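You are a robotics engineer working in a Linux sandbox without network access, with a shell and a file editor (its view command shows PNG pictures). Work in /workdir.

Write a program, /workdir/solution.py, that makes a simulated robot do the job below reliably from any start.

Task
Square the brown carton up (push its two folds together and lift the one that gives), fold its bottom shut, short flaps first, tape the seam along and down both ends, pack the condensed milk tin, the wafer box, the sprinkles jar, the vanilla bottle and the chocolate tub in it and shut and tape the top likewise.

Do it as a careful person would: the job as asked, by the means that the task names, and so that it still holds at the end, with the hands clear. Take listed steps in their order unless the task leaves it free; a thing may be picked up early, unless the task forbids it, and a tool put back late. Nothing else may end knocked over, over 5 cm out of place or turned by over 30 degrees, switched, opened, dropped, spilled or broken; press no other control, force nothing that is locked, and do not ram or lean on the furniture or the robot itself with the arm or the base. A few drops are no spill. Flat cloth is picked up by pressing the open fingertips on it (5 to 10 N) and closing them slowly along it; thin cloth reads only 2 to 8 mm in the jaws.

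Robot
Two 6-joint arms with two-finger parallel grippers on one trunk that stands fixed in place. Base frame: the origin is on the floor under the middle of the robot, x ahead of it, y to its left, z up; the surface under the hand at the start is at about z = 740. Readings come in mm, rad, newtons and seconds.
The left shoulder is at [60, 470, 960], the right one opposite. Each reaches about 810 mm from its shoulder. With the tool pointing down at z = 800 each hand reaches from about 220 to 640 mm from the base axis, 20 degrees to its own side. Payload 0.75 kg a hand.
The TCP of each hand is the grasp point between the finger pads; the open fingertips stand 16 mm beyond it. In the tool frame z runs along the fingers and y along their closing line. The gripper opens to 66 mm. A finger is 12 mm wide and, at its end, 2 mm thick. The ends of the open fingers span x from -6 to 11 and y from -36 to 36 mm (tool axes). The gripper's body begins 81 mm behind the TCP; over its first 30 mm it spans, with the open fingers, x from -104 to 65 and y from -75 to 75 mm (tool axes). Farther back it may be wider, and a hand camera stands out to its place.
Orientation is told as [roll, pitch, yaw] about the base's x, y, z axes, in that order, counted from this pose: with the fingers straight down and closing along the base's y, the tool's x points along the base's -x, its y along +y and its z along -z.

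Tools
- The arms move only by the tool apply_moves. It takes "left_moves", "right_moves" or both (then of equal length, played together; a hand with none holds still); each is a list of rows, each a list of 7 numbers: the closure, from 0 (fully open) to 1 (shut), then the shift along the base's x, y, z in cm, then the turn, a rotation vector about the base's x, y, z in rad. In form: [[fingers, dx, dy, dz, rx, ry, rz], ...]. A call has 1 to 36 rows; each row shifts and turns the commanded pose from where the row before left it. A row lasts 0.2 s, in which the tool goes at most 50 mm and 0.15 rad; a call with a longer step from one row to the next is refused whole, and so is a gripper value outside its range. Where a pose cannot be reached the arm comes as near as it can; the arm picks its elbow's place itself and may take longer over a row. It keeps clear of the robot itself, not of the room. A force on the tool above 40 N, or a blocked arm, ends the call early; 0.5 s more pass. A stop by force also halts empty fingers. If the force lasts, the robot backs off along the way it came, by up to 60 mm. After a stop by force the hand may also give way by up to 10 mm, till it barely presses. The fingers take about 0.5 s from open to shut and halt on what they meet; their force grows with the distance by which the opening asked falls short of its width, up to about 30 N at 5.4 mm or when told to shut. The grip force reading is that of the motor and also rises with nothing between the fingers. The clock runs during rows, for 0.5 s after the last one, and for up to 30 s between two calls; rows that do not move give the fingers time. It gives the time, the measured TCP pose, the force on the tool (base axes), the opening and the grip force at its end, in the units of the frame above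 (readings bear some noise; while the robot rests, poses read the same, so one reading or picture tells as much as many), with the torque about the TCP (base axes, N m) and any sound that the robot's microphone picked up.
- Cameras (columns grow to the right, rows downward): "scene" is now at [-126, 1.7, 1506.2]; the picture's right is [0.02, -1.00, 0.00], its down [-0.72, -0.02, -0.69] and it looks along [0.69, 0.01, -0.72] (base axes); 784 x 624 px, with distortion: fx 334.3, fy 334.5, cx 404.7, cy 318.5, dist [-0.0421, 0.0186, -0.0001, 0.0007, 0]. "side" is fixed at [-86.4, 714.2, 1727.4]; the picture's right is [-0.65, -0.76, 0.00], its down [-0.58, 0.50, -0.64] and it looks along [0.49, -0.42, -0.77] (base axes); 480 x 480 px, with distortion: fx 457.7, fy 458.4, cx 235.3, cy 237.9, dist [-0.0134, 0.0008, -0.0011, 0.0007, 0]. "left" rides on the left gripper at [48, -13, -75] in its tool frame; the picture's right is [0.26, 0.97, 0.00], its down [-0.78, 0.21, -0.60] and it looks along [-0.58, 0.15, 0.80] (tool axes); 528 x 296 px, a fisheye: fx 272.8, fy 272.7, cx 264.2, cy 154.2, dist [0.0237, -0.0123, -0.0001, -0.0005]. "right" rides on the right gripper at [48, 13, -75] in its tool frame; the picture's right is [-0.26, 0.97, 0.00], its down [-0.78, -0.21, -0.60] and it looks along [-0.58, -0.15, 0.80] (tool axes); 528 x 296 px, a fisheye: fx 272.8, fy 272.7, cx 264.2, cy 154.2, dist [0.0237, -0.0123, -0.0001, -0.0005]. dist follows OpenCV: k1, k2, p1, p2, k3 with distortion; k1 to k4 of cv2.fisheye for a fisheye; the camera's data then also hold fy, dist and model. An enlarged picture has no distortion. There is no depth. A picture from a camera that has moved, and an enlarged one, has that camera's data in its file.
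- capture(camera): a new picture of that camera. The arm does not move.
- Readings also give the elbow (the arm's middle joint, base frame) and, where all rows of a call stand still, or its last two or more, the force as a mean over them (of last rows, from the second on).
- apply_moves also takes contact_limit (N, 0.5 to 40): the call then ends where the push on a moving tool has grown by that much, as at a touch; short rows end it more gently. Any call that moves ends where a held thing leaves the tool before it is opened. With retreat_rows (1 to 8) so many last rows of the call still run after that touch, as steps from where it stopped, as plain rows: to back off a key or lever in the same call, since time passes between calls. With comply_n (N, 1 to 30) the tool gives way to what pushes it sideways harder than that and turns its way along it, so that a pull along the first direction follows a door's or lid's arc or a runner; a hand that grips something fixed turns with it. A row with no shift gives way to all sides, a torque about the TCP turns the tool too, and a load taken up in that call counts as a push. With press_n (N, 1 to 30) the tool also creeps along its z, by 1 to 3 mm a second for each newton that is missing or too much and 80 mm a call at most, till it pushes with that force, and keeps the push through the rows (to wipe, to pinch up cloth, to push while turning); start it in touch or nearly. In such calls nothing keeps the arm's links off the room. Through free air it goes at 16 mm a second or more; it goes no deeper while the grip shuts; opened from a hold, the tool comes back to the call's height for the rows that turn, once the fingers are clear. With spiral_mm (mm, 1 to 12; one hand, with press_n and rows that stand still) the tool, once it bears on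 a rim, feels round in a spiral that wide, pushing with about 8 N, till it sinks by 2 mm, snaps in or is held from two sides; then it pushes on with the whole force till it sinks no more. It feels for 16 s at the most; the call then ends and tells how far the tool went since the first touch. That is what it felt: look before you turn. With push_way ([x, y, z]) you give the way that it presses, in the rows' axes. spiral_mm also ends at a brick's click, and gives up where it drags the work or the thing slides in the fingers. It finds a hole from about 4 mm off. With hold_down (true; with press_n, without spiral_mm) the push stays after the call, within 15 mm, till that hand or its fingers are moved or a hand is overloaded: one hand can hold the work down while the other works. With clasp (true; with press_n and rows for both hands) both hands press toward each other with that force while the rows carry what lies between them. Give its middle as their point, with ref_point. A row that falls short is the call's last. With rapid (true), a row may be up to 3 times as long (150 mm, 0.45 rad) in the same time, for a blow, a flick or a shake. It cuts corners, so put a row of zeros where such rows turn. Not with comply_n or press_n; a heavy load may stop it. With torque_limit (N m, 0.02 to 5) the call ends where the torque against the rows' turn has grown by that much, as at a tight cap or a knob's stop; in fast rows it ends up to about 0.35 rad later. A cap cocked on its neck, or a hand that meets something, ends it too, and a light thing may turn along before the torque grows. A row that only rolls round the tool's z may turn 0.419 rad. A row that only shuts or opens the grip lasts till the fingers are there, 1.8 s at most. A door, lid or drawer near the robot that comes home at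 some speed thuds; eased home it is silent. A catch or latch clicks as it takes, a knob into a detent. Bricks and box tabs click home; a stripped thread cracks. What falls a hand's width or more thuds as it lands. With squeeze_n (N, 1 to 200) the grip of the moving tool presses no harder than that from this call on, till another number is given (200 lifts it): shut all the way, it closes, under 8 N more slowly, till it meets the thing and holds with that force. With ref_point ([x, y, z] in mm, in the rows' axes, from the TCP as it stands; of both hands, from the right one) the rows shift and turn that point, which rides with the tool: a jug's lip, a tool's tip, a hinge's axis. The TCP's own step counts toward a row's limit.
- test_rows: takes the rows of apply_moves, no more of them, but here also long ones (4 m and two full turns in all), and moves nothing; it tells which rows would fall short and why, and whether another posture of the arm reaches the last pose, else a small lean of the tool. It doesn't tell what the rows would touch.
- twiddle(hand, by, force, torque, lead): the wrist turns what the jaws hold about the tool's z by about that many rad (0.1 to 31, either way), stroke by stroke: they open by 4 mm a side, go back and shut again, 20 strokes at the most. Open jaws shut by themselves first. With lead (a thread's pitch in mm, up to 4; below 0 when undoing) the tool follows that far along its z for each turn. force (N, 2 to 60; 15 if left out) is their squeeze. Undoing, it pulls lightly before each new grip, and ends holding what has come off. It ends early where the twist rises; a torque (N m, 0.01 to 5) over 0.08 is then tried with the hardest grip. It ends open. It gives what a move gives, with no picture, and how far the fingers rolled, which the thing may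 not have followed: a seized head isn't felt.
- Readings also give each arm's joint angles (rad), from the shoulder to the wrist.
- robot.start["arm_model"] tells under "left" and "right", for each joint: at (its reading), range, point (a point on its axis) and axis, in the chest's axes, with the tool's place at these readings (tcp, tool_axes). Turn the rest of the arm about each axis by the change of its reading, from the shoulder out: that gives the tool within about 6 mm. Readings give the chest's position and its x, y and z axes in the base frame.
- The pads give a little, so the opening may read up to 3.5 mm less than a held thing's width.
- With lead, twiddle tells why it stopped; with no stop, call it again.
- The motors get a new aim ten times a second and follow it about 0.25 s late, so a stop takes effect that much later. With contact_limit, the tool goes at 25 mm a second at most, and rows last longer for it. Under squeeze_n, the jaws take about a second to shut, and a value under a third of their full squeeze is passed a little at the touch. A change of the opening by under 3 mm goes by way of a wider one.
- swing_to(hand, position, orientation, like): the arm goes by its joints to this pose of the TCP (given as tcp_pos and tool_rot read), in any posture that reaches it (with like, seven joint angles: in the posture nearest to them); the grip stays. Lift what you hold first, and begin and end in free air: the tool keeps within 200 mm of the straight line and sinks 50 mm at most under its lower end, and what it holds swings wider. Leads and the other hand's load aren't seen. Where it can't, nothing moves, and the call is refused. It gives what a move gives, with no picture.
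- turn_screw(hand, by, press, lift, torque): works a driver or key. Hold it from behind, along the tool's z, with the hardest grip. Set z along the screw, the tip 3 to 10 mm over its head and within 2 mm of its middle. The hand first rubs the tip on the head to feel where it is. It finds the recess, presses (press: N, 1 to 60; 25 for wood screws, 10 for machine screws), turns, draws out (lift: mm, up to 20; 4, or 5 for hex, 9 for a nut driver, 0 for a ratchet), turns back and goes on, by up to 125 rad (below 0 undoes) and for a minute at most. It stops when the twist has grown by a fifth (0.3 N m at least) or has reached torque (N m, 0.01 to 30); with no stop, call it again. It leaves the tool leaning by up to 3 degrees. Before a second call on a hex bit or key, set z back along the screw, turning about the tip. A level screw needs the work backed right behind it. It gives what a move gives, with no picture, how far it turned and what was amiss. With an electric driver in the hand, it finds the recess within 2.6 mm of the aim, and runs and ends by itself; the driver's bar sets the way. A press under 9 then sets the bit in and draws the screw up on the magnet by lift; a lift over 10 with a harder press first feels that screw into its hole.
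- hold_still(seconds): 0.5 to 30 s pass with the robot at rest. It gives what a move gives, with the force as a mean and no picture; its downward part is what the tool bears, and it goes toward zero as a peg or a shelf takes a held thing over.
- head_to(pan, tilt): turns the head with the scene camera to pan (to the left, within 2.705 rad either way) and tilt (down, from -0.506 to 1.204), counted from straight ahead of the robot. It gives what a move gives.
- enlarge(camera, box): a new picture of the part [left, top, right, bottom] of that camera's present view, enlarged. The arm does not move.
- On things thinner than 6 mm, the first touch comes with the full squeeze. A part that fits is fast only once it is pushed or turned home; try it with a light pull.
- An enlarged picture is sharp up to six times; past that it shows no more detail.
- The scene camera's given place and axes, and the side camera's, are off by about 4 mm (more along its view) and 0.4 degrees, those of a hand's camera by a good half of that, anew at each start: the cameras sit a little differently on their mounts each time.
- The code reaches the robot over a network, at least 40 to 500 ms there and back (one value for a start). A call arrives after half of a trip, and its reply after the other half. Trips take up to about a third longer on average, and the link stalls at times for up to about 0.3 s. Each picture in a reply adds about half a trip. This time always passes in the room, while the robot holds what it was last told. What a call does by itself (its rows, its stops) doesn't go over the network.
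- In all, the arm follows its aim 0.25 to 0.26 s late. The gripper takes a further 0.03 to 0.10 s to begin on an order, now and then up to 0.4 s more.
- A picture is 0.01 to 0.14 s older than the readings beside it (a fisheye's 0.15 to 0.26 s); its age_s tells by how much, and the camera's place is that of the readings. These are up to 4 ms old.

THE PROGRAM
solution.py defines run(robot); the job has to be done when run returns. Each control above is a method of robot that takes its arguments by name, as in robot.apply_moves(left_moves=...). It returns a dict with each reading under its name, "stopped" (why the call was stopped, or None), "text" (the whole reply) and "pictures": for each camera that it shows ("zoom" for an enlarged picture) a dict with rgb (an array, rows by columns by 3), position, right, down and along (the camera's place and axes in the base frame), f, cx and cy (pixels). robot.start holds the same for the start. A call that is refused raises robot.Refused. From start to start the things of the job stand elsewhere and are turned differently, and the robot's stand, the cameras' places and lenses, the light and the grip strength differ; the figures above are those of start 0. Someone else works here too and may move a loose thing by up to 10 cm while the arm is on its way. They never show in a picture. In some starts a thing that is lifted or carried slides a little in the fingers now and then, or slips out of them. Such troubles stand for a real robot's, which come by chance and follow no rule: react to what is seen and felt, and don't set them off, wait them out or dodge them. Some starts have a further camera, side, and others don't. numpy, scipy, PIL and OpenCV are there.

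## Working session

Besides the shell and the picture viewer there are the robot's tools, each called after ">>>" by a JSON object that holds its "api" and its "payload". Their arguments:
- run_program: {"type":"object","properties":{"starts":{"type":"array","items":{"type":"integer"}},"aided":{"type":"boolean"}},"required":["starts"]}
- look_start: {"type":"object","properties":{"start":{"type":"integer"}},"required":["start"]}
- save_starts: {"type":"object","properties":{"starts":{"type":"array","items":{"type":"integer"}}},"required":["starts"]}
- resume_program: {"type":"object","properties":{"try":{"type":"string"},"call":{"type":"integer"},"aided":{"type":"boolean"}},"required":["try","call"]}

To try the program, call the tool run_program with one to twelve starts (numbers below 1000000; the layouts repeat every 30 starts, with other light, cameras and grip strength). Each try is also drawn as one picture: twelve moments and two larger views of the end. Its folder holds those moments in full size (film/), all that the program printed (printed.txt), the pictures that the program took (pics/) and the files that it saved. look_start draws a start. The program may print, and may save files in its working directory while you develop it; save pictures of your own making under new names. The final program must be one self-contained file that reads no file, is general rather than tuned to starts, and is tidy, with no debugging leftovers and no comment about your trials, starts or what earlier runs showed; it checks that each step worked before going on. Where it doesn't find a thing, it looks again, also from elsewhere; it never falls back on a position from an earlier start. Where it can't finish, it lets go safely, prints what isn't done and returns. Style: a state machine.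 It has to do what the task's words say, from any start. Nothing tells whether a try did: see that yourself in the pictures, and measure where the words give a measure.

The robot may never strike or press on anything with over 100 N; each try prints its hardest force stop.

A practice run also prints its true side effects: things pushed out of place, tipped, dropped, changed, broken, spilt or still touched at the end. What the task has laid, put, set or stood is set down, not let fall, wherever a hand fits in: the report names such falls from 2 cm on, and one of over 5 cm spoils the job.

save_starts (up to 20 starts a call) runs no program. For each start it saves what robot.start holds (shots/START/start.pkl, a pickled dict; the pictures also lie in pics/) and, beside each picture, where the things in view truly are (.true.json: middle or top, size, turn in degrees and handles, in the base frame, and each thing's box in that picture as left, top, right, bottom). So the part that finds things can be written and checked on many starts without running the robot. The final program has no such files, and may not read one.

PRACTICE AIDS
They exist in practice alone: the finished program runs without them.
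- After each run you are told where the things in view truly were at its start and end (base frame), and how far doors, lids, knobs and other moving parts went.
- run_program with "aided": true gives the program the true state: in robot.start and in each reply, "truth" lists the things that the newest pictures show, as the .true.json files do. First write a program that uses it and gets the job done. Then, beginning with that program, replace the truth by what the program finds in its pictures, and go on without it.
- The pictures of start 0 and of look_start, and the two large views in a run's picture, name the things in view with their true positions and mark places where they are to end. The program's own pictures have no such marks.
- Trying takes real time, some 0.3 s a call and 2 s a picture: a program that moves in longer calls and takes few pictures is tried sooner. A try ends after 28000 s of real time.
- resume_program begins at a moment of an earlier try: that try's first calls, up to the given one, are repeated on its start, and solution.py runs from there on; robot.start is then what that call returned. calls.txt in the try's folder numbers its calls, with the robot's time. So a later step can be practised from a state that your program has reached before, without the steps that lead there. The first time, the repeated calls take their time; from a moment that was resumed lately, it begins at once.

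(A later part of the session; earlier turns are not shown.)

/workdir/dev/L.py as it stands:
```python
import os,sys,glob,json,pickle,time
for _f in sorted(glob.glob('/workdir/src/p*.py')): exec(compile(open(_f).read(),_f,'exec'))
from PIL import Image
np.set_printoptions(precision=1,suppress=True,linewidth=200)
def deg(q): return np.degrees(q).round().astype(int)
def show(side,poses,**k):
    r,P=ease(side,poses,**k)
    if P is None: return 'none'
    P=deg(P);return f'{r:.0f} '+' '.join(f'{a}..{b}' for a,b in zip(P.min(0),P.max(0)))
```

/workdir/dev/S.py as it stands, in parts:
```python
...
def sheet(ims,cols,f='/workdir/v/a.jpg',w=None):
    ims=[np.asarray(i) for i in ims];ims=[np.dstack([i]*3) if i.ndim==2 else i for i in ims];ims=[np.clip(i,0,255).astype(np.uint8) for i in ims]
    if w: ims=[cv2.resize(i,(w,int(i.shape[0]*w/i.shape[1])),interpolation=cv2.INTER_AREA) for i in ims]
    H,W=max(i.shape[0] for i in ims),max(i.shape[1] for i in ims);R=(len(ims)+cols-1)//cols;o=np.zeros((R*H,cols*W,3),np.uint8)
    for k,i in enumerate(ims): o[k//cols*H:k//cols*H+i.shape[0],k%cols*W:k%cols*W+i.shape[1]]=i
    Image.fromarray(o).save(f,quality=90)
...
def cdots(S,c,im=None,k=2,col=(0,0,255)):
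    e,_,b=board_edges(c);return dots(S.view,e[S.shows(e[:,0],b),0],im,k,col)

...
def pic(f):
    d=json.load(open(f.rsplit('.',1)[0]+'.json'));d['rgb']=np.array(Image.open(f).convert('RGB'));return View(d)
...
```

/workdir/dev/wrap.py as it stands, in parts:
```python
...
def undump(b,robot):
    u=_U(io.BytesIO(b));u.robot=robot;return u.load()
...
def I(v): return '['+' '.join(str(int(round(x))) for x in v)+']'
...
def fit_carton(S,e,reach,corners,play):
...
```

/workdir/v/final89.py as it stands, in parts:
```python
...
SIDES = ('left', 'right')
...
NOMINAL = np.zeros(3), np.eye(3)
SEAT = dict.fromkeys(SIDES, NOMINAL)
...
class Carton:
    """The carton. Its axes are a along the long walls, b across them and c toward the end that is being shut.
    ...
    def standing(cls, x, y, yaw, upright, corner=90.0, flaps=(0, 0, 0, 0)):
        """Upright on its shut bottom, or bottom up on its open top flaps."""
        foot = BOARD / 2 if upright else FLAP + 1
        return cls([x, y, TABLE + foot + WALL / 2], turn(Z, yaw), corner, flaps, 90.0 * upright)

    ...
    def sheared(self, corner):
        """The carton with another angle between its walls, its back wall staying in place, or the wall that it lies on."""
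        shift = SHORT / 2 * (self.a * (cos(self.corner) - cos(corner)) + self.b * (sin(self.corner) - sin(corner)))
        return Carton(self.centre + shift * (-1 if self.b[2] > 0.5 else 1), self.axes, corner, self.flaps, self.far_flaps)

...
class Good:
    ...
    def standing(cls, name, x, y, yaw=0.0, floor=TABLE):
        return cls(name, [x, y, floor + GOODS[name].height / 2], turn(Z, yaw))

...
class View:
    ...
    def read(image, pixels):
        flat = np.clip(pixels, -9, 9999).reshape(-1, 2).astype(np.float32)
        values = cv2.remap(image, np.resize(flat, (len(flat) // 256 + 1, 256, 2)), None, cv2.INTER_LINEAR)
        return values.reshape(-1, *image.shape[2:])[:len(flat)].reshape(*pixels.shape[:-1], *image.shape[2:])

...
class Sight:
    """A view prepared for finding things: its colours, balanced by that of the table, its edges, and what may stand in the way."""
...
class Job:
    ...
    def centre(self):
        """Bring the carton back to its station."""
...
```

View /workdir/v/a.jpg

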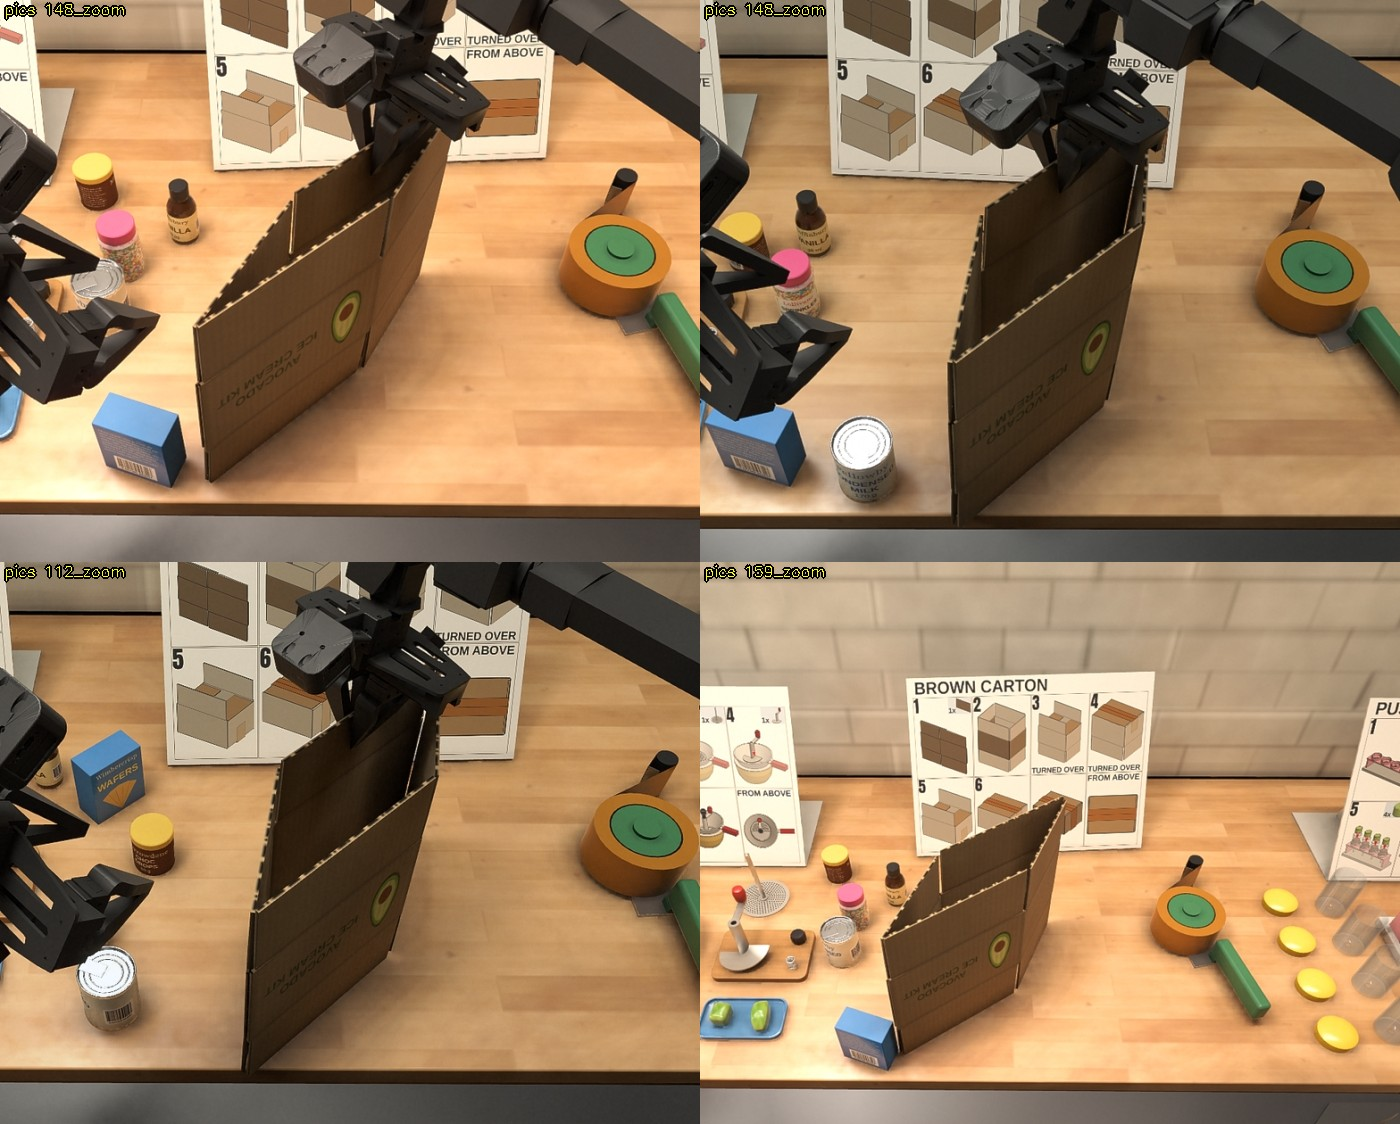

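```bash
cd /workdir; cat dev/wrap.py; cat dev/mk; cat > /tmp/t145c.py <<'E'
exec(open('/workdir/dev/S.py').read())
SEAT.update(dict.fromkeys(SIDES,NOMINAL))
d='/workdir/runs/089_start145'
S=Sight(pic(d+'/pics/148_zoom.png'),[])
t=Carton.standing(383.2,-126.2,-46,False)
ims=[]
for reach in (16,32):
    t0=time.time();r,c=fit_carton([S],t,reach,range(14,48,3),[7.5]*4);print(reach,r,c.pose,c.corner,c.flaps,c.sheared(90).pose,time.time()-t0);ims.append(cdots(S,c,k=1))
S=Sight(pic(d+'/pics/159_zoom.png'),[])
for cs in ([36.5],range(15,97,6)):
    t0=time.time();r,c=fit_carton([S],t.sheared(36.5),108,cs,[7.5]*4);print(r,c.pose,c.corner,c.flaps,c.sheared(90).pose,time.time()-t0);ims.append(cdots(S,c,k=1))
sheet(ims,2,w=640)
E
python3 /tmp/t145c.py
```

```text
# ======== dev wrapper
import json,pickle,time,base64,traceback,io,os
from PIL import Image
np.set_printoptions(precision=1,suppress=True,linewidth=200)
TB=[];TR={};NS=[0];RESUME=None;STOP=();SNAP=();START=None;VERB=();CUR=['']
def truth(r):
    T={t['name'].replace('brown carton ',''):t for t in r.get('truth') or []};TR.update(T);return T
def true_carton(T,e):
    up=e.far_flaps>45;W=['left','right','front','back'] if up else ['left','right','back','front'];end=['top','bottom'] if up else ['bottom','top']
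    names=[w+' wall' if w!='front' else 'brown carton' for w in W]+[f'{w} {x} flap' for x in end for w in W]
    fl=[T[n]['now'] if n in T else a for n,a in zip(names[4:8],e.flaps)]
    th=T['left wall']['now'] if 'left wall' in T else 180-T['back wall']['now'] if 'back wall' in T else T['right wall']['now'] if 'right wall' in T else None
    th=e.corner if th is None else 180-th if up else th
    mk=lambda x:Carton(e.centre+x[:3],rotation(x[3:]/100)@e.axes,th,fl,e.far_flaps)
    f=least_squares(lambda x:np.concatenate([s.centre-T[n]['centre'] for s,n in zip(mk(x).solids(),names) if n in T]+[x*.01]),np.zeros(6),loss='soft_l1')
    c=mk(f.x);c.tilt=np.degrees(norm(f.x[3:5]/100));return c
def true_good(T,n):
    t=T[n];g=Good(n,t['centre'],turn(Z,t.get('yaw',0)));g.tilt=t['tilt'];return g
def true_gun(T):
    g=T['green tape gun'];return Gun(*(np.array(g['centre'])-turn(Z,g['yaw'])@[-141.5,50.5,0])[:2],g['yaw'])
def cs(c): return f"C{I(c.centre)} y{c.yaw:.0f} th{c.corner:.0f} f{I(c.flaps)}"+(f" t{c.tilt:.0f}" if getattr(c,'tilt',0)>2 else '')
def snap(J,tag,at=None,size=200):
    at=np.array([450,0,780.]) if not J.carton else J.carton.centre if at is None else np.array(at,float)
    Image.fromarray(J.eyes.zoom(corners(at-[size,size,50],at+[size,size,120])).rgb).save(f'a{NS[0]:02d}_{tag}.jpg',quality=90);NS[0]+=1
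class _P(pickle.Pickler):
    def persistent_id(s,o):
        if o is s.robot: return 'robot'
        if isinstance(o,type) and globals().get(o.__name__) is o and o.__module__==Job.__module__: return o.__name__
class _U(pickle.Unpickler):
    def persistent_load(s,n): return s.robot if n=='robot' else globals()[n]
def dump(o,robot,f):
    with open(f,'wb') as h: p=_P(h,2);p.robot=robot;p.dump(o)
def undump(b,robot):
    u=_U(io.BytesIO(b));u.robot=robot;return u.load()
GA=[np.zeros(3),0.];FIX=False;NL=[0]
Room.__getstate__=lambda s:dict(height=s.height.astype(np.float16),elbow_room=s.elbow_room.astype(np.float16))
def _rs(s,d):
    s.height,s.elbow_room=d['height'].astype(float),d['elbow_room'].astype(float);s.field=s.CELL*(ndimage.distance_transform_edt(s.CELL*np.arange(70)>=s.height[...,None]).astype(np.float32)-.5)
Room.__setstate__=_rs
def mine(p): return turn(Z,GA[1])@p+GA[0]
def I(v): return '['+' '.join(str(int(round(x))) for x in v)+']'
_sv=Eyes.survey
def _survey(E,shots):
    r=_sv(E,shots)
    if all(n in TR for n in GOODS):
        P=[(true_good(TR,n).centre,g.centre) for n,g in r[2].items()]+[(true_gun(TR).at(Gun.ROLL),r[1].at(Gun.ROLL))]*3*('green tape gun' in TR)
        x=least_squares(lambda x:np.concatenate([(turn(Z,x[2])@a-b)[:2]+x[:2] for a,b in P]+[[x[2]]]),np.zeros(3),loss='cauchy').x;GA[:]=x*LEVEL,x[2]
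        print('   survey miss',I([norm(mine(a)-b) for a,b in P[:6]]))
    return r
Eyes.survey=_survey
_fc=fit_carton
def fit_carton(S,e,reach,corners,play):
    r,c=_fc(S,e,reach,corners,play);T=truth(CUR[1].arms.last);t=None
    if 'brown carton' in T or 'back wall' in T:
        t0=true_carton(T,c);t=Carton(c.centre,c.axes,t0.corner,t0.flaps,e.far_flaps).moved([*mine(t0.centre)[:2],t0.yaw+GA[1]])
        if e.c[2]<.5: t.centre[2]=Carton.lying(0,0,0,t.corner).centre[2]
        d=np.r_[c.pose-t.pose,c.corner-t.corner];df=(c.flaps-t.flaps)*(np.array(play)>0);df[:2]*=t.flaps[2]<30;bad=norm(d[:2])>5 or abs(d[2])>3 or abs(d[3])>4 or abs(df).max()>9 or r<.15
        if bad or CUR[0] in VERB: print(f'   look{NL[0]}',f'{r:.2f}',I(d),I(df),'!'*int(bad))
    dump(([(s.view,s.screens) for s in S],e,reach,list(corners),play,t,t and t0,CUR[0]),None if 0 else CUR[1].arms.robot,f'look{NL[0]:02d}.pkl');NL[0]+=1
    return (1,t) if t and bad and FIX else (r,c)
def log(*a): print(*a,file=open('log.txt','a'))
_hs=Eyes.hand_sight
def _hs2(E,side,*a):
    s=_hs(E,side,*a)
    if CUR[0] not in('survey','search'):
        J=CUR[1];dump((s.view,s.screens,side,E.arms.pose(side),E.arms.opening(side),dict(TR),CUR[0],J.carton,J.gun,J.goods,J.packed,J.carried,GA,sys._getframe(2).f_code.co_name),E.robot,f'hand{NH[0]:02d}.pkl');NH[0]+=1
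    return s
Eyes.hand_sight=_hs2;NH=[0];import sys
_ah=Eyes.at_hand
def _at(E,side,g,*a):
    s=_ah(E,side,g,*a);T=truth(E.arms.last)
    if g.name in TR and (not s or norm(s.centre-mine(TR[g.name]['centre']))>3): print('   at_hand',NH[0]-1,s and I(s.centre-mine(TR[g.name]['centre'])),I(g.centre-mine(TR[g.name]['centre'])))
    return s
Eyes.at_hand=_at
def things(J,T):
    o=[];A=J.arms
    for n in GOODS:
        g={**J.goods,**J.packed}.get(n)
        if n in T and g:
            c=mine(T[n]['centre']);side=[s for s in SIDES if A[s].held]
            if J.carried and J.carried[0].name==n and side:
                p,R=A.pose(side[0]);o.append(f"{n.split()[-1]}@{I((c-p)@R+J.carried[1].point@J.carried[1].axes)}t{T[n]['tilt']:.0f}")
            elif norm(c-g.centre)>4 or T[n]['tilt']>4: o.append(f"{n.split()[-1]}{I(c-g.centre)}t{T[n]['tilt']:.0f}")
    g=T.get('green tape gun')
    if g and J.gun:
        if A['right'].held and not J.carried:
            p,R=A.pose('right');o.append('gun@'+I(Gun.hold(52)@((mine(g['centre'])-p)@R)+Gun.HANDLE-[-141.5,50.5,0]))
        elif norm(mine(g['centre'])-J.gun.at([-141.5,50.5,0]))>6: o.append('gun'+I(mine(g['centre'])-J.gun.at([-141.5,50.5,0]))+f"t{g['tilt']:.0f}")
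    return o
_play=Arms.play
def _lp(A,frames,*a,**k):
    try: _play(A,frames,*a,**k)
    finally:
        T=truth(A.last);J=CUR[1]
        if J.carton:
            s=cs(true_carton(T,J.carton)) if T and CUR[0] not in('make_room',) else ''
            log(f"{A.last['clock']:.0f}",CUR[0],*[f"{x[0]}:e{I(A.pose(x)[0]-A.goal(x)[0])} o{A.opening(x):.0f}" for x in frames[0]],s,*things(J,T),*[l[l.index('heard')+6:][:40] for l in A.last['text'].split('\n') if 'heard' in l and 'rip' not in l])
Arms.play=_lp
def run(robot):
    if RESUME:
        import zlib
        J,name,se,GA[:]=undump(zlib.decompress(base64.b64decode(RESUME)),robot);SEAT.update(se);J.arms.last=robot.start;state=getattr(J,START or name)
    else: J=Job(robot);state=J.survey
    CUR[1:]=[J];truth(robot.start);n=0;seen={};bad=0
    try:
        while state:
            name=CUR[0]=state.__name__;last=J.arms.last;t=last['clock'];seen[name]=seen.get(name,0)+1
            J.arms.last=None;dump((J,name,SEAT,GA),robot,f'm{n:02d}_{name}_{t:.1f}.pkl');J.arms.last=last
            if (name in STOP and n) or seen[name]>(24 if name=='pack' else 10 if name in('make_room','slide','spread','raise_flaps','check_tape') else 5): break
            t0=time.process_time()
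            try: state=state()
            except Trouble as e:
                bad+=1
                TB.append(str(e))
                if bad>7 or TB.count(str(e))>2: raise
                print('   TROUBLE',name,str(e)[:100],*things(J,truth(J.arms.last)));snap(J,'trouble');state=J.recover
            T=truth(J.arms.last)
            print(n,name,f"t{J.arms.last['clock']:.0f}",cs(true_carton(T,J.carton)) if T and name not in('make_room','take_gun','pack') else '',*things(J,T));n+=1
            if name in SNAP: snap(J,name)
    except Exception:
        print('FAIL',CUR[0],traceback.format_exc()[-330:]);snap(J,'fail')
    print(' '*2500)

_an=Eyes.anywhere;NG=[0]
def _an2(E,name,shots,carton,others):
    v=E.strips();sc=carton.solids()+others
    dump(([(s.view,s.screens) for s in [E.head_sight(x,sc) for x in v]+[E.hand_sight(*x,sc) for x in shots]],name,carton,others,dict(TR),GA),E.robot,f'any{NG[0]:02d}.pkl');NG[0]+=1
    return _an(E,name,shots,carton,others)
Eyes.anywhere=_an2
_hg=Eyes.held_gun
def _hg2(E,side):
    h=_hg(E,side);g=[x for x in things(CUR[1],truth(E.arms.last)) if 'gun@' in x];print('',*g,end='')
    if g and not h and side=='right' and int(g[0][:-1].split()[-1])>-9: print(' FALSE ALARM');return CUR[1].hold
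    return h
Eyes.held_gun=_hg2
Eyes.__getstate__=lambda s:{**s.__dict__,'first_views':[]}
#!/usr/bin/env python3
# mk "python settings" [run markindex]
import sys,glob,base64,zlib,os
s=''.join(open(f).read() for f in sorted(glob.glob('/workdir/src/p*.py')))+open('/workdir/dev/wrap.py').read()
for a in sys.argv[1].split('@'): s+='\n'+(open('/workdir/dev/'+a).read() if a.endswith('.py') else a)+'\n'
if len(sys.argv)>2:
    a=sys.argv[2].split('_');r=glob.glob(f'/workdir/runs/{int(a[0]):03d}_'+(f'start{a[1]}' if a[1:] else '*'))[0];f=glob.glob(f'{r}/m{int(sys.argv[3]):02d}_*.pkl')[0];t=float(f[:-4].split('_')[-1])
    s+=f'\nRESUME={base64.b64encode(zlib.compress(open(f,"rb").read()))!r}\n'
    L=[l.split() for l in open(r+'/calls.txt')]
    print(os.path.basename(r),os.path.basename(f),min(L,key=lambda l:abs(float(l[1])-t))[:3])
open('/workdir/solution.py','w').write(s)
16 0.22734852164678415 [382.6 -39.7 -49.4] 20.0 [2.5 0.  0.  0. ] [ 391.  -125.4  -49.4] 0.7610855102539062
32 0.22734852164678415 [382.6 -39.7 -49.4] 20.0 [2.5 0.  0.  0. ] [ 391.  -125.4  -49.4] 1.7278361320495605
0.3387819271407001 [407.4 -13.  -58.4] 36.5 [5. 0. 5. 0.] [413.2 -80.2 -58.4] 0.581845760345459
0.38164681828170466 [405.3 -15.2 -55.9] 33.0 [0. 0. 0. 0.] [412.3 -86.5 -55.9] 7.459275960922241
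```

View /workdir/v/a.jpg

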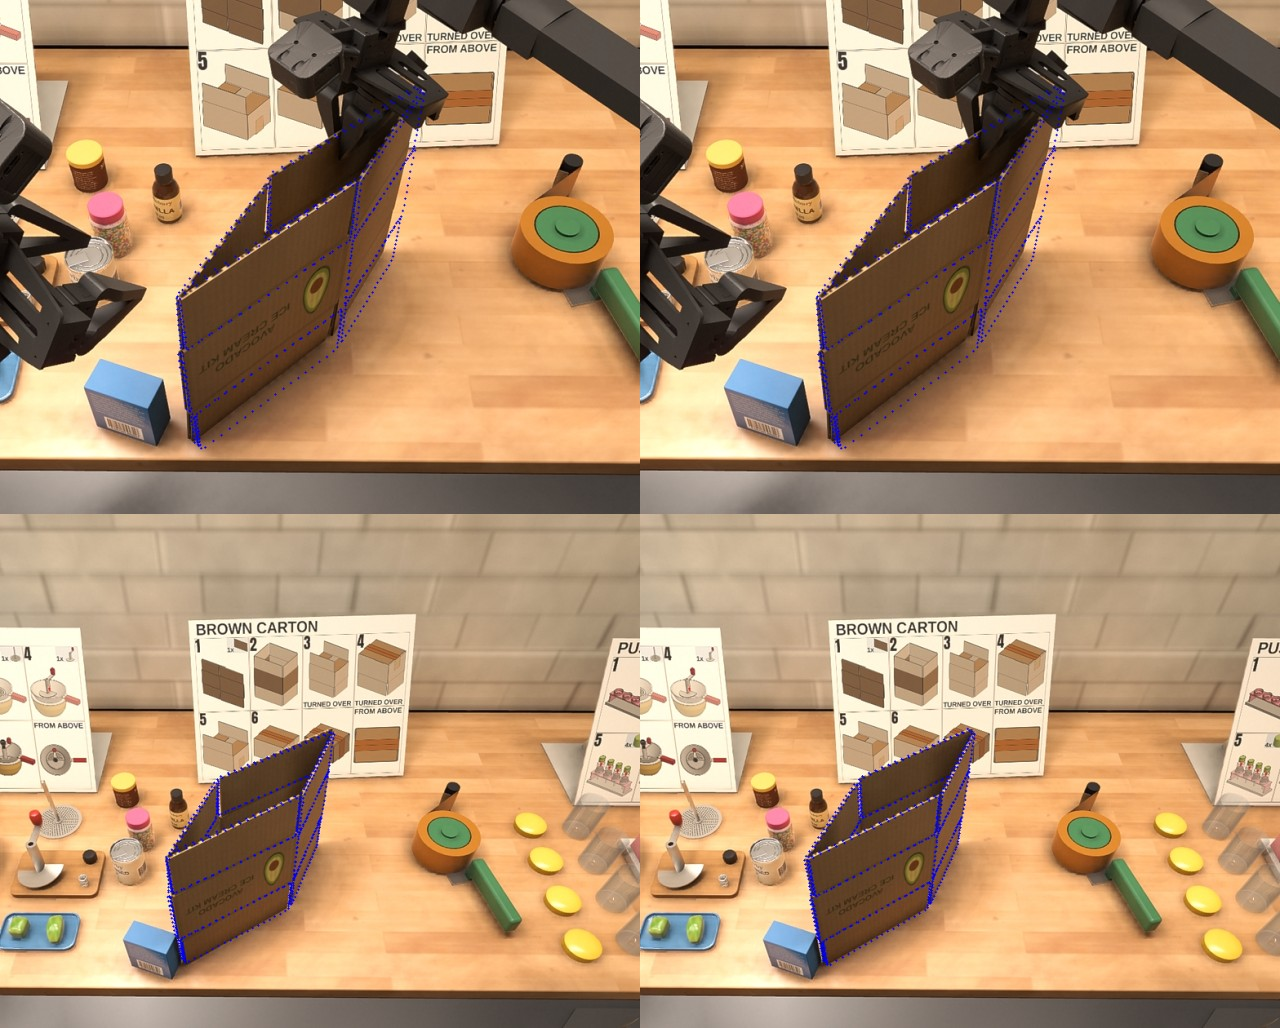

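```bash
cd /workdir; cat > /tmp/t145d.py <<'E'
exec(open('/workdir/dev/S.py').read())
SEAT.update(dict.fromkeys(SIDES,NOMINAL))
for d in sorted(glob.glob('/workdir/runs/08[68]_*')):
    for f in sorted(glob.glob(d+'/look*.pkl'))[:22]:
        V,e,reach,cn,play,t,t0,name=undump(open(f,'rb').read(),None)
        if name!='stand': continue
        S=[Sight(*v) for v in V];o=[]
        for cc in (cn,range(15,49,3)):
            r,c=fit_carton(S,e,reach,cc,play);o.append(f'{r:.2f} {I(np.r_[c.pose-t.pose,c.corner-t.corner])}')
        print(d[-7:],cn,f'true {t.corner:.0f} tilt {t0.tilt:.1f} z {t0.centre[2]:.0f}',*o)
E
python3 /tmp/t145d.py
```

```text
tart121 [np.float64(37.0), np.float64(39.0), np.float64(41.0)] true 40 tilt 1.7 z 873 0.35 [1 0 0 0] 0.35 [1 0 0 0]
tart122 [np.float64(33.0), np.float64(35.0), np.float64(37.0)] true 37 tilt 0.5 z 872 0.39 [0 0 0 0] 0.36 [1 -1 0 0]
tart124 [np.float64(37.0), np.float64(39.0), np.float64(41.0)] true 36 tilt 0.0 z 871 0.31 [3 1 0 2] 0.33 [1 -1 0 0]
tart125 [np.float64(33.0), np.float64(35.0), np.float64(37.0)] true 36 tilt 0.3 z 871 0.36 [1 -2 1 -1] 0.37 [0 -1 0 0]
tart128 [np.float64(36.0), np.float64(38.0), np.float64(40.0)] true 38 tilt 0.0 z 871 0.34 [2 -1 0 0] 0.34 [2 -1 0 0]
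tart131 [np.float64(37.0), np.float64(39.0), np.float64(41.0)] true 38 tilt 0.1 z 871 0.34 [2 0 0 1] 0.34 [3 -2 0 0]
tart132 [np.float64(34.5), np.float64(36.5), np.float64(38.5)] true 37 tilt 0.1 z 871 0.33 [1 -1 1 0] 0.30 [-1 -6 1 -6]
tart133 [np.float64(37.0), np.float64(39.0), np.float64(41.0)] true 35 tilt 0.2 z 871 0.25 [-1 8 0 4] 0.36 [-2 -1 0 -2]
tart134 [np.float64(34.5), np.float64(36.5), np.float64(38.5)] true 38 tilt 0.1 z 871 0.35 [1 -2 0 -1] 0.30 [4 7 0 7]
tart135 [np.float64(33.0), np.float64(35.0), np.float64(37.0)] true 38 tilt 0.1 z 872 0.37 [1 -2 1 -1] 0.37 [1 0 0 1]
tart136 [np.float64(34.5), np.float64(36.5), np.float64(38.5)] true 38 tilt 0.1 z 871 0.37 [1 -1 0 0] 0.35 [1 -1 0 0]
tart137 [np.float64(34.5), np.float64(36.5), np.float64(38.5)] true 37 tilt 0.1 z 871 0.33 [1 -1 1 -1] 0.33 [1 -1 1 -1]
tart138 [np.float64(34.5), np.float64(36.5), np.float64(38.5)] true 37 tilt 0.0 z 871 0.32 [1 0 0 0] 0.33 [1 -1 0 -1]
tart139 [np.float64(34.5), np.float64(36.5), np.float64(38.5)] true 37 tilt 0.1 z 871 0.33 [2 -1 0 0] 0.32 [2 -2 0 -1]
tart140 [np.float64(34.5), np.float64(36.5), np.float64(38.5)] true 40 tilt 1.6 z 873 0.26 [1 -1 0 -2] 0.27 [5 2 1 2]
tart141 [np.float64(34.5), np.float64(36.5), np.float64(38.5)] true 36 tilt 0.0 z 871 0.37 [2 -1 1 -1] 0.37 [1 0 0 0]
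tart142 [np.float64(37.0), np.float64(39.0), np.float64(41.0)] true 39 tilt 0.0 z 871 0.35 [2 -2 1 -2] 0.35 [-1 -7 0 -6]
tart143 [np.float64(37.0), np.float64(39.0), np.float64(41.0)] true 36 tilt 0.0 z 871 0.36 [0 2 0 2] 0.37 [1 1 0 1]
```

```bash
cd /workdir; cat dev/tp.py; python3 dev/tp.py 89
```

```text
import sys,glob,json,cv2,numpy as np,os
rows=[]
for d in sorted(glob.glob(f'/workdir/runs/{int(sys.argv[1]):03d}_*')):
    s=d.split('start')[-1]
    if sys.argv[2:] and s not in sys.argv[2:]: continue
    fs=sorted(glob.glob(d+'/pics/*.png'),key=lambda f:int(os.path.basename(f).split('_')[0]));got={}
    for a,b in zip(fs[22:],fs[23:]):
        j=json.load(open(b[:-3]+'json'))
        if 'zoom' in a and 'right' in b and np.dot(j['along'],[-.69,.72,0])>.5 and j['position'][1]<-220 and j['position'][0]>500: got[j['position'][2]<1005]=a,b
    t=[]
    for k in (False,True):
        if k not in got: t.append(np.zeros((190,390,3),np.uint8));continue
        a,b=map(cv2.imread,got[k]);t+=[cv2.resize(a,(200,190),interpolation=cv2.INTER_AREA),cv2.resize(b[:,110:420],(190,190),interpolation=cv2.INTER_AREA)]
    r=np.hstack(t);cv2.putText(r,s,(3,14),0,.5,(0,0,0),3);cv2.putText(r,s,(3,14),0,.5,(0,255,255),1);rows.append(r)
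rows+=[0*rows[0]]*(len(rows)%2)
cv2.imwrite('/workdir/v/a.jpg',np.vstack([np.hstack(rows[i:i+2]) for i in range(0,len(rows),2)]),[1,92])
```

View /workdir/v/a.jpg

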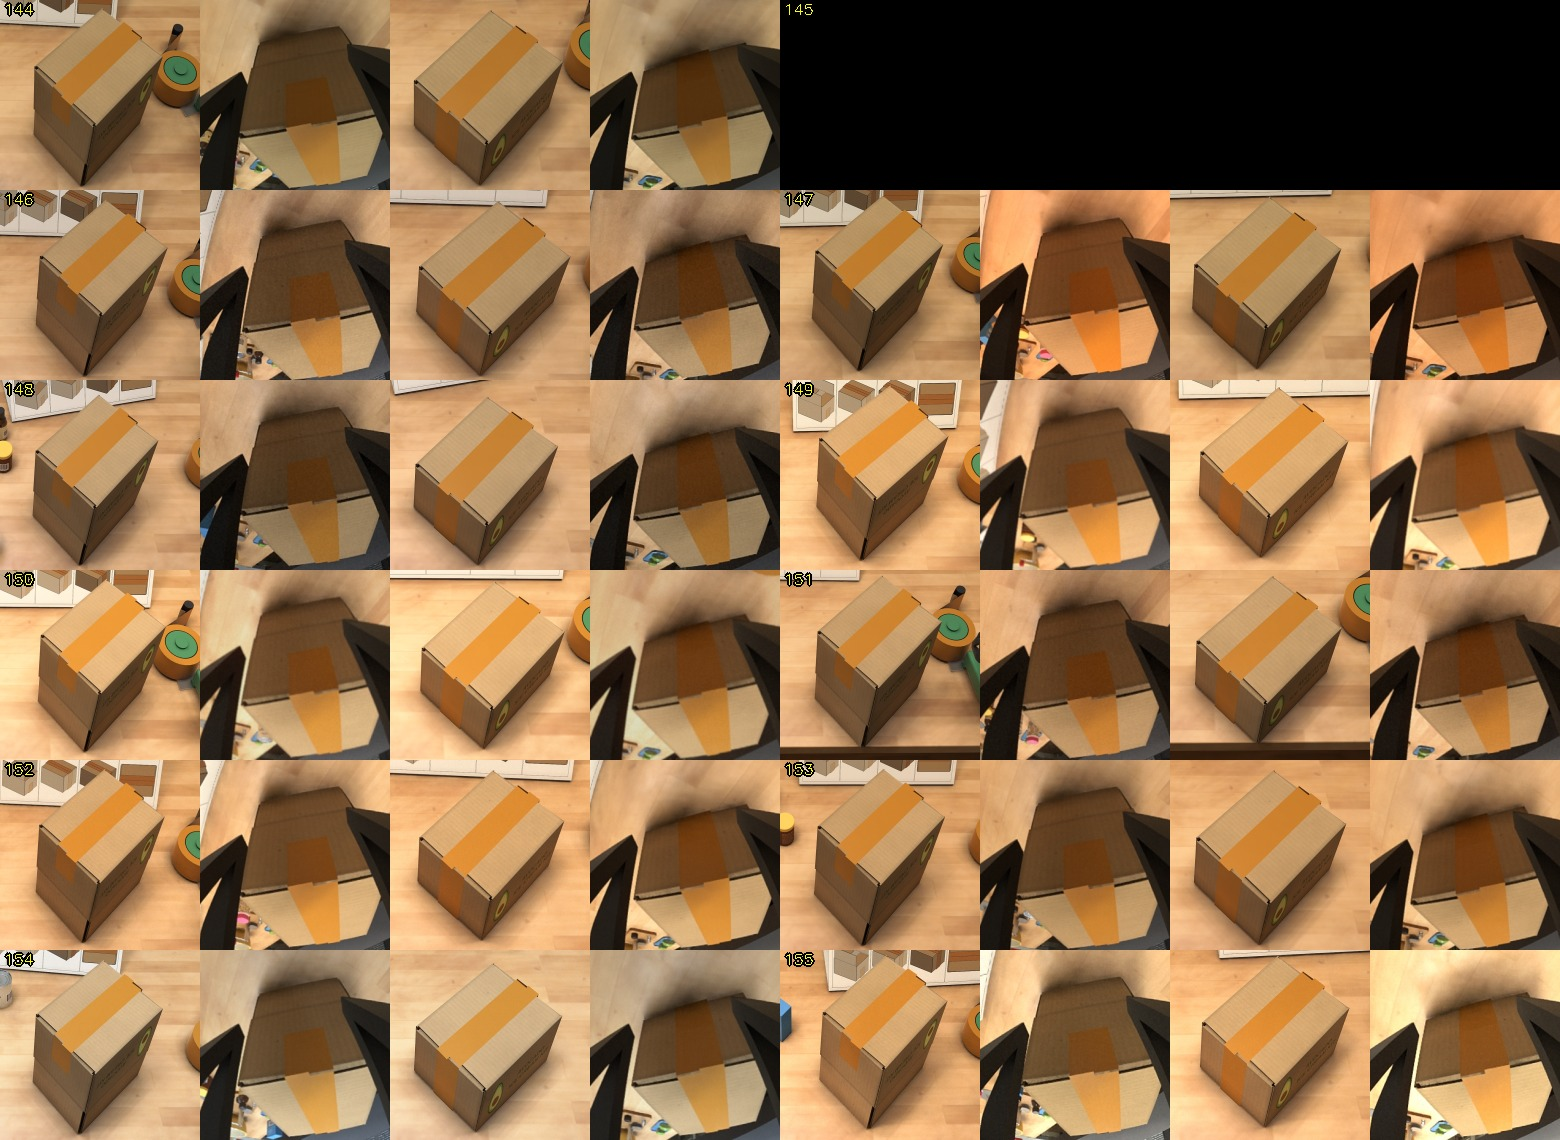

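```bash
cd /workdir; cat dev/ed.py; cat > /tmp/t145e.py <<'E'
exec(open('/workdir/dev/S.py').read())
SEAT.update(dict.fromkeys(SIDES,NOMINAL))
for d in sorted(glob.glob('/workdir/runs/08[68]_*')):
    o=[];did=set()
    for f in sorted(glob.glob(d+'/look*.pkl'))[:40]:
        V,e,reach,cn,play,t,t0,name=undump(open(f,'rb').read(),None)
        if name in did or name not in('stand','flip','put_gun_back'): continue
        did.add(name);S=[Sight(*v) for v in V]
        if name=='stand':
            r,c=fit_carton(S,e,reach,cn[0]+1+np.array([-18,-15,-12,-1,1,3]),play);o.append(f'{r:.2f} {I(np.r_[c.pose-t.pose,c.corner-t.corner])}')
        else:
            up=Carton.standing(*e.pose,True);dn=Carton.standing(*e.pose,False,90,[90]*4)
            o.append(f'{name} up {fit_carton(S,up,24,[90],[10]*4)[0]:.2f} down {fit_carton(S,dn,24,[90],[0]*4)[0]:.2f}')
    print(d[-7:],*o)
E
python3 /tmp/t145e.py
```

```text
import glob
def sub(a,b,n=1):
    hit=[f for f in glob.glob('/workdir/src/p*.py') if a in open(f).read()]
    assert len(hit)==1,(hit,a);s=open(hit[0]).read();assert n==0 or s.count(a)==n,(s.count(a),a);open(hit[0],'w').write(s.replace(a,b))
def between(a,b,new):
    hit=[f for f in glob.glob('/workdir/src/p*.py') if a in open(f).read()]
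    assert len(hit)==1,(hit,a);s=open(hit[0]).read();assert s.count(a)==1,a;i=s.index(a);j=s.index(b,i+1) if b else len(s);open(hit[0],'w').write(s[:i]+new+s[j:])
tart121 0.35 [1 0 0 0] put_gun_back up 0.21 down 0.26 flip up 0.33 down 0.25
tart122 0.39 [0 0 0 0] put_gun_back up 0.21 down 0.27 flip up 0.33 down 0.23
tart124 0.31 [3 1 0 2] put_gun_back up 0.19 down 0.24 flip up 0.30 down 0.23
tart125 0.36 [1 -2 1 -1] put_gun_back up 0.22 down 0.29 flip up 0.35 down 0.26
tart128 0.34 [2 -1 0 0] put_gun_back up 0.19 down 0.25 flip up 0.32 down 0.23
tart131 0.34 [2 0 0 1] put_gun_back up 0.19 down 0.24 flip up 0.31 down 0.24
tart132 0.33 [1 -1 1 0] put_gun_back up 0.20 down 0.26 flip up 0.30 down 0.22
tart133 0.25 [-1 8 0 4] put_gun_back up 0.18 down 0.24 flip up 0.30 down 0.22
tart134 0.35 [1 -2 0 -1] put_gun_back up 0.20 down 0.26 flip up 0.31 down 0.22
tart135 0.37 [1 -2 1 -1] put_gun_back up 0.22 down 0.28 flip up 0.37 down 0.26
tart136 0.37 [1 -1 0 0] put_gun_back up 0.19 down 0.26 flip up 0.34 down 0.24
tart137 0.33 [1 -1 1 -1] put_gun_back up 0.20 down 0.24 flip up 0.29 down 0.23
tart138 0.32 [1 0 0 0] put_gun_back up 0.19 down 0.25 flip up 0.29 down 0.22
tart139 0.33 [2 -1 0 0] put_gun_back up 0.20 down 0.24 flip up 0.30 down 0.23
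tart140 0.26 [1 -1 0 -2] put_gun_back up 0.18 down 0.22 flip up 0.26 down 0.21
tart141 0.37 [2 -1 1 -1] put_gun_back up 0.21 down 0.28 flip up 0.36 down 0.25
tart142 0.35 [2 -2 1 -2] put_gun_back up 0.20 down 0.27 flip up 0.33 down 0.23
tart143 0.36 [0 2 0 2] put_gun_back up 0.21 down 0.27 flip up 0.37 down 0.26
```

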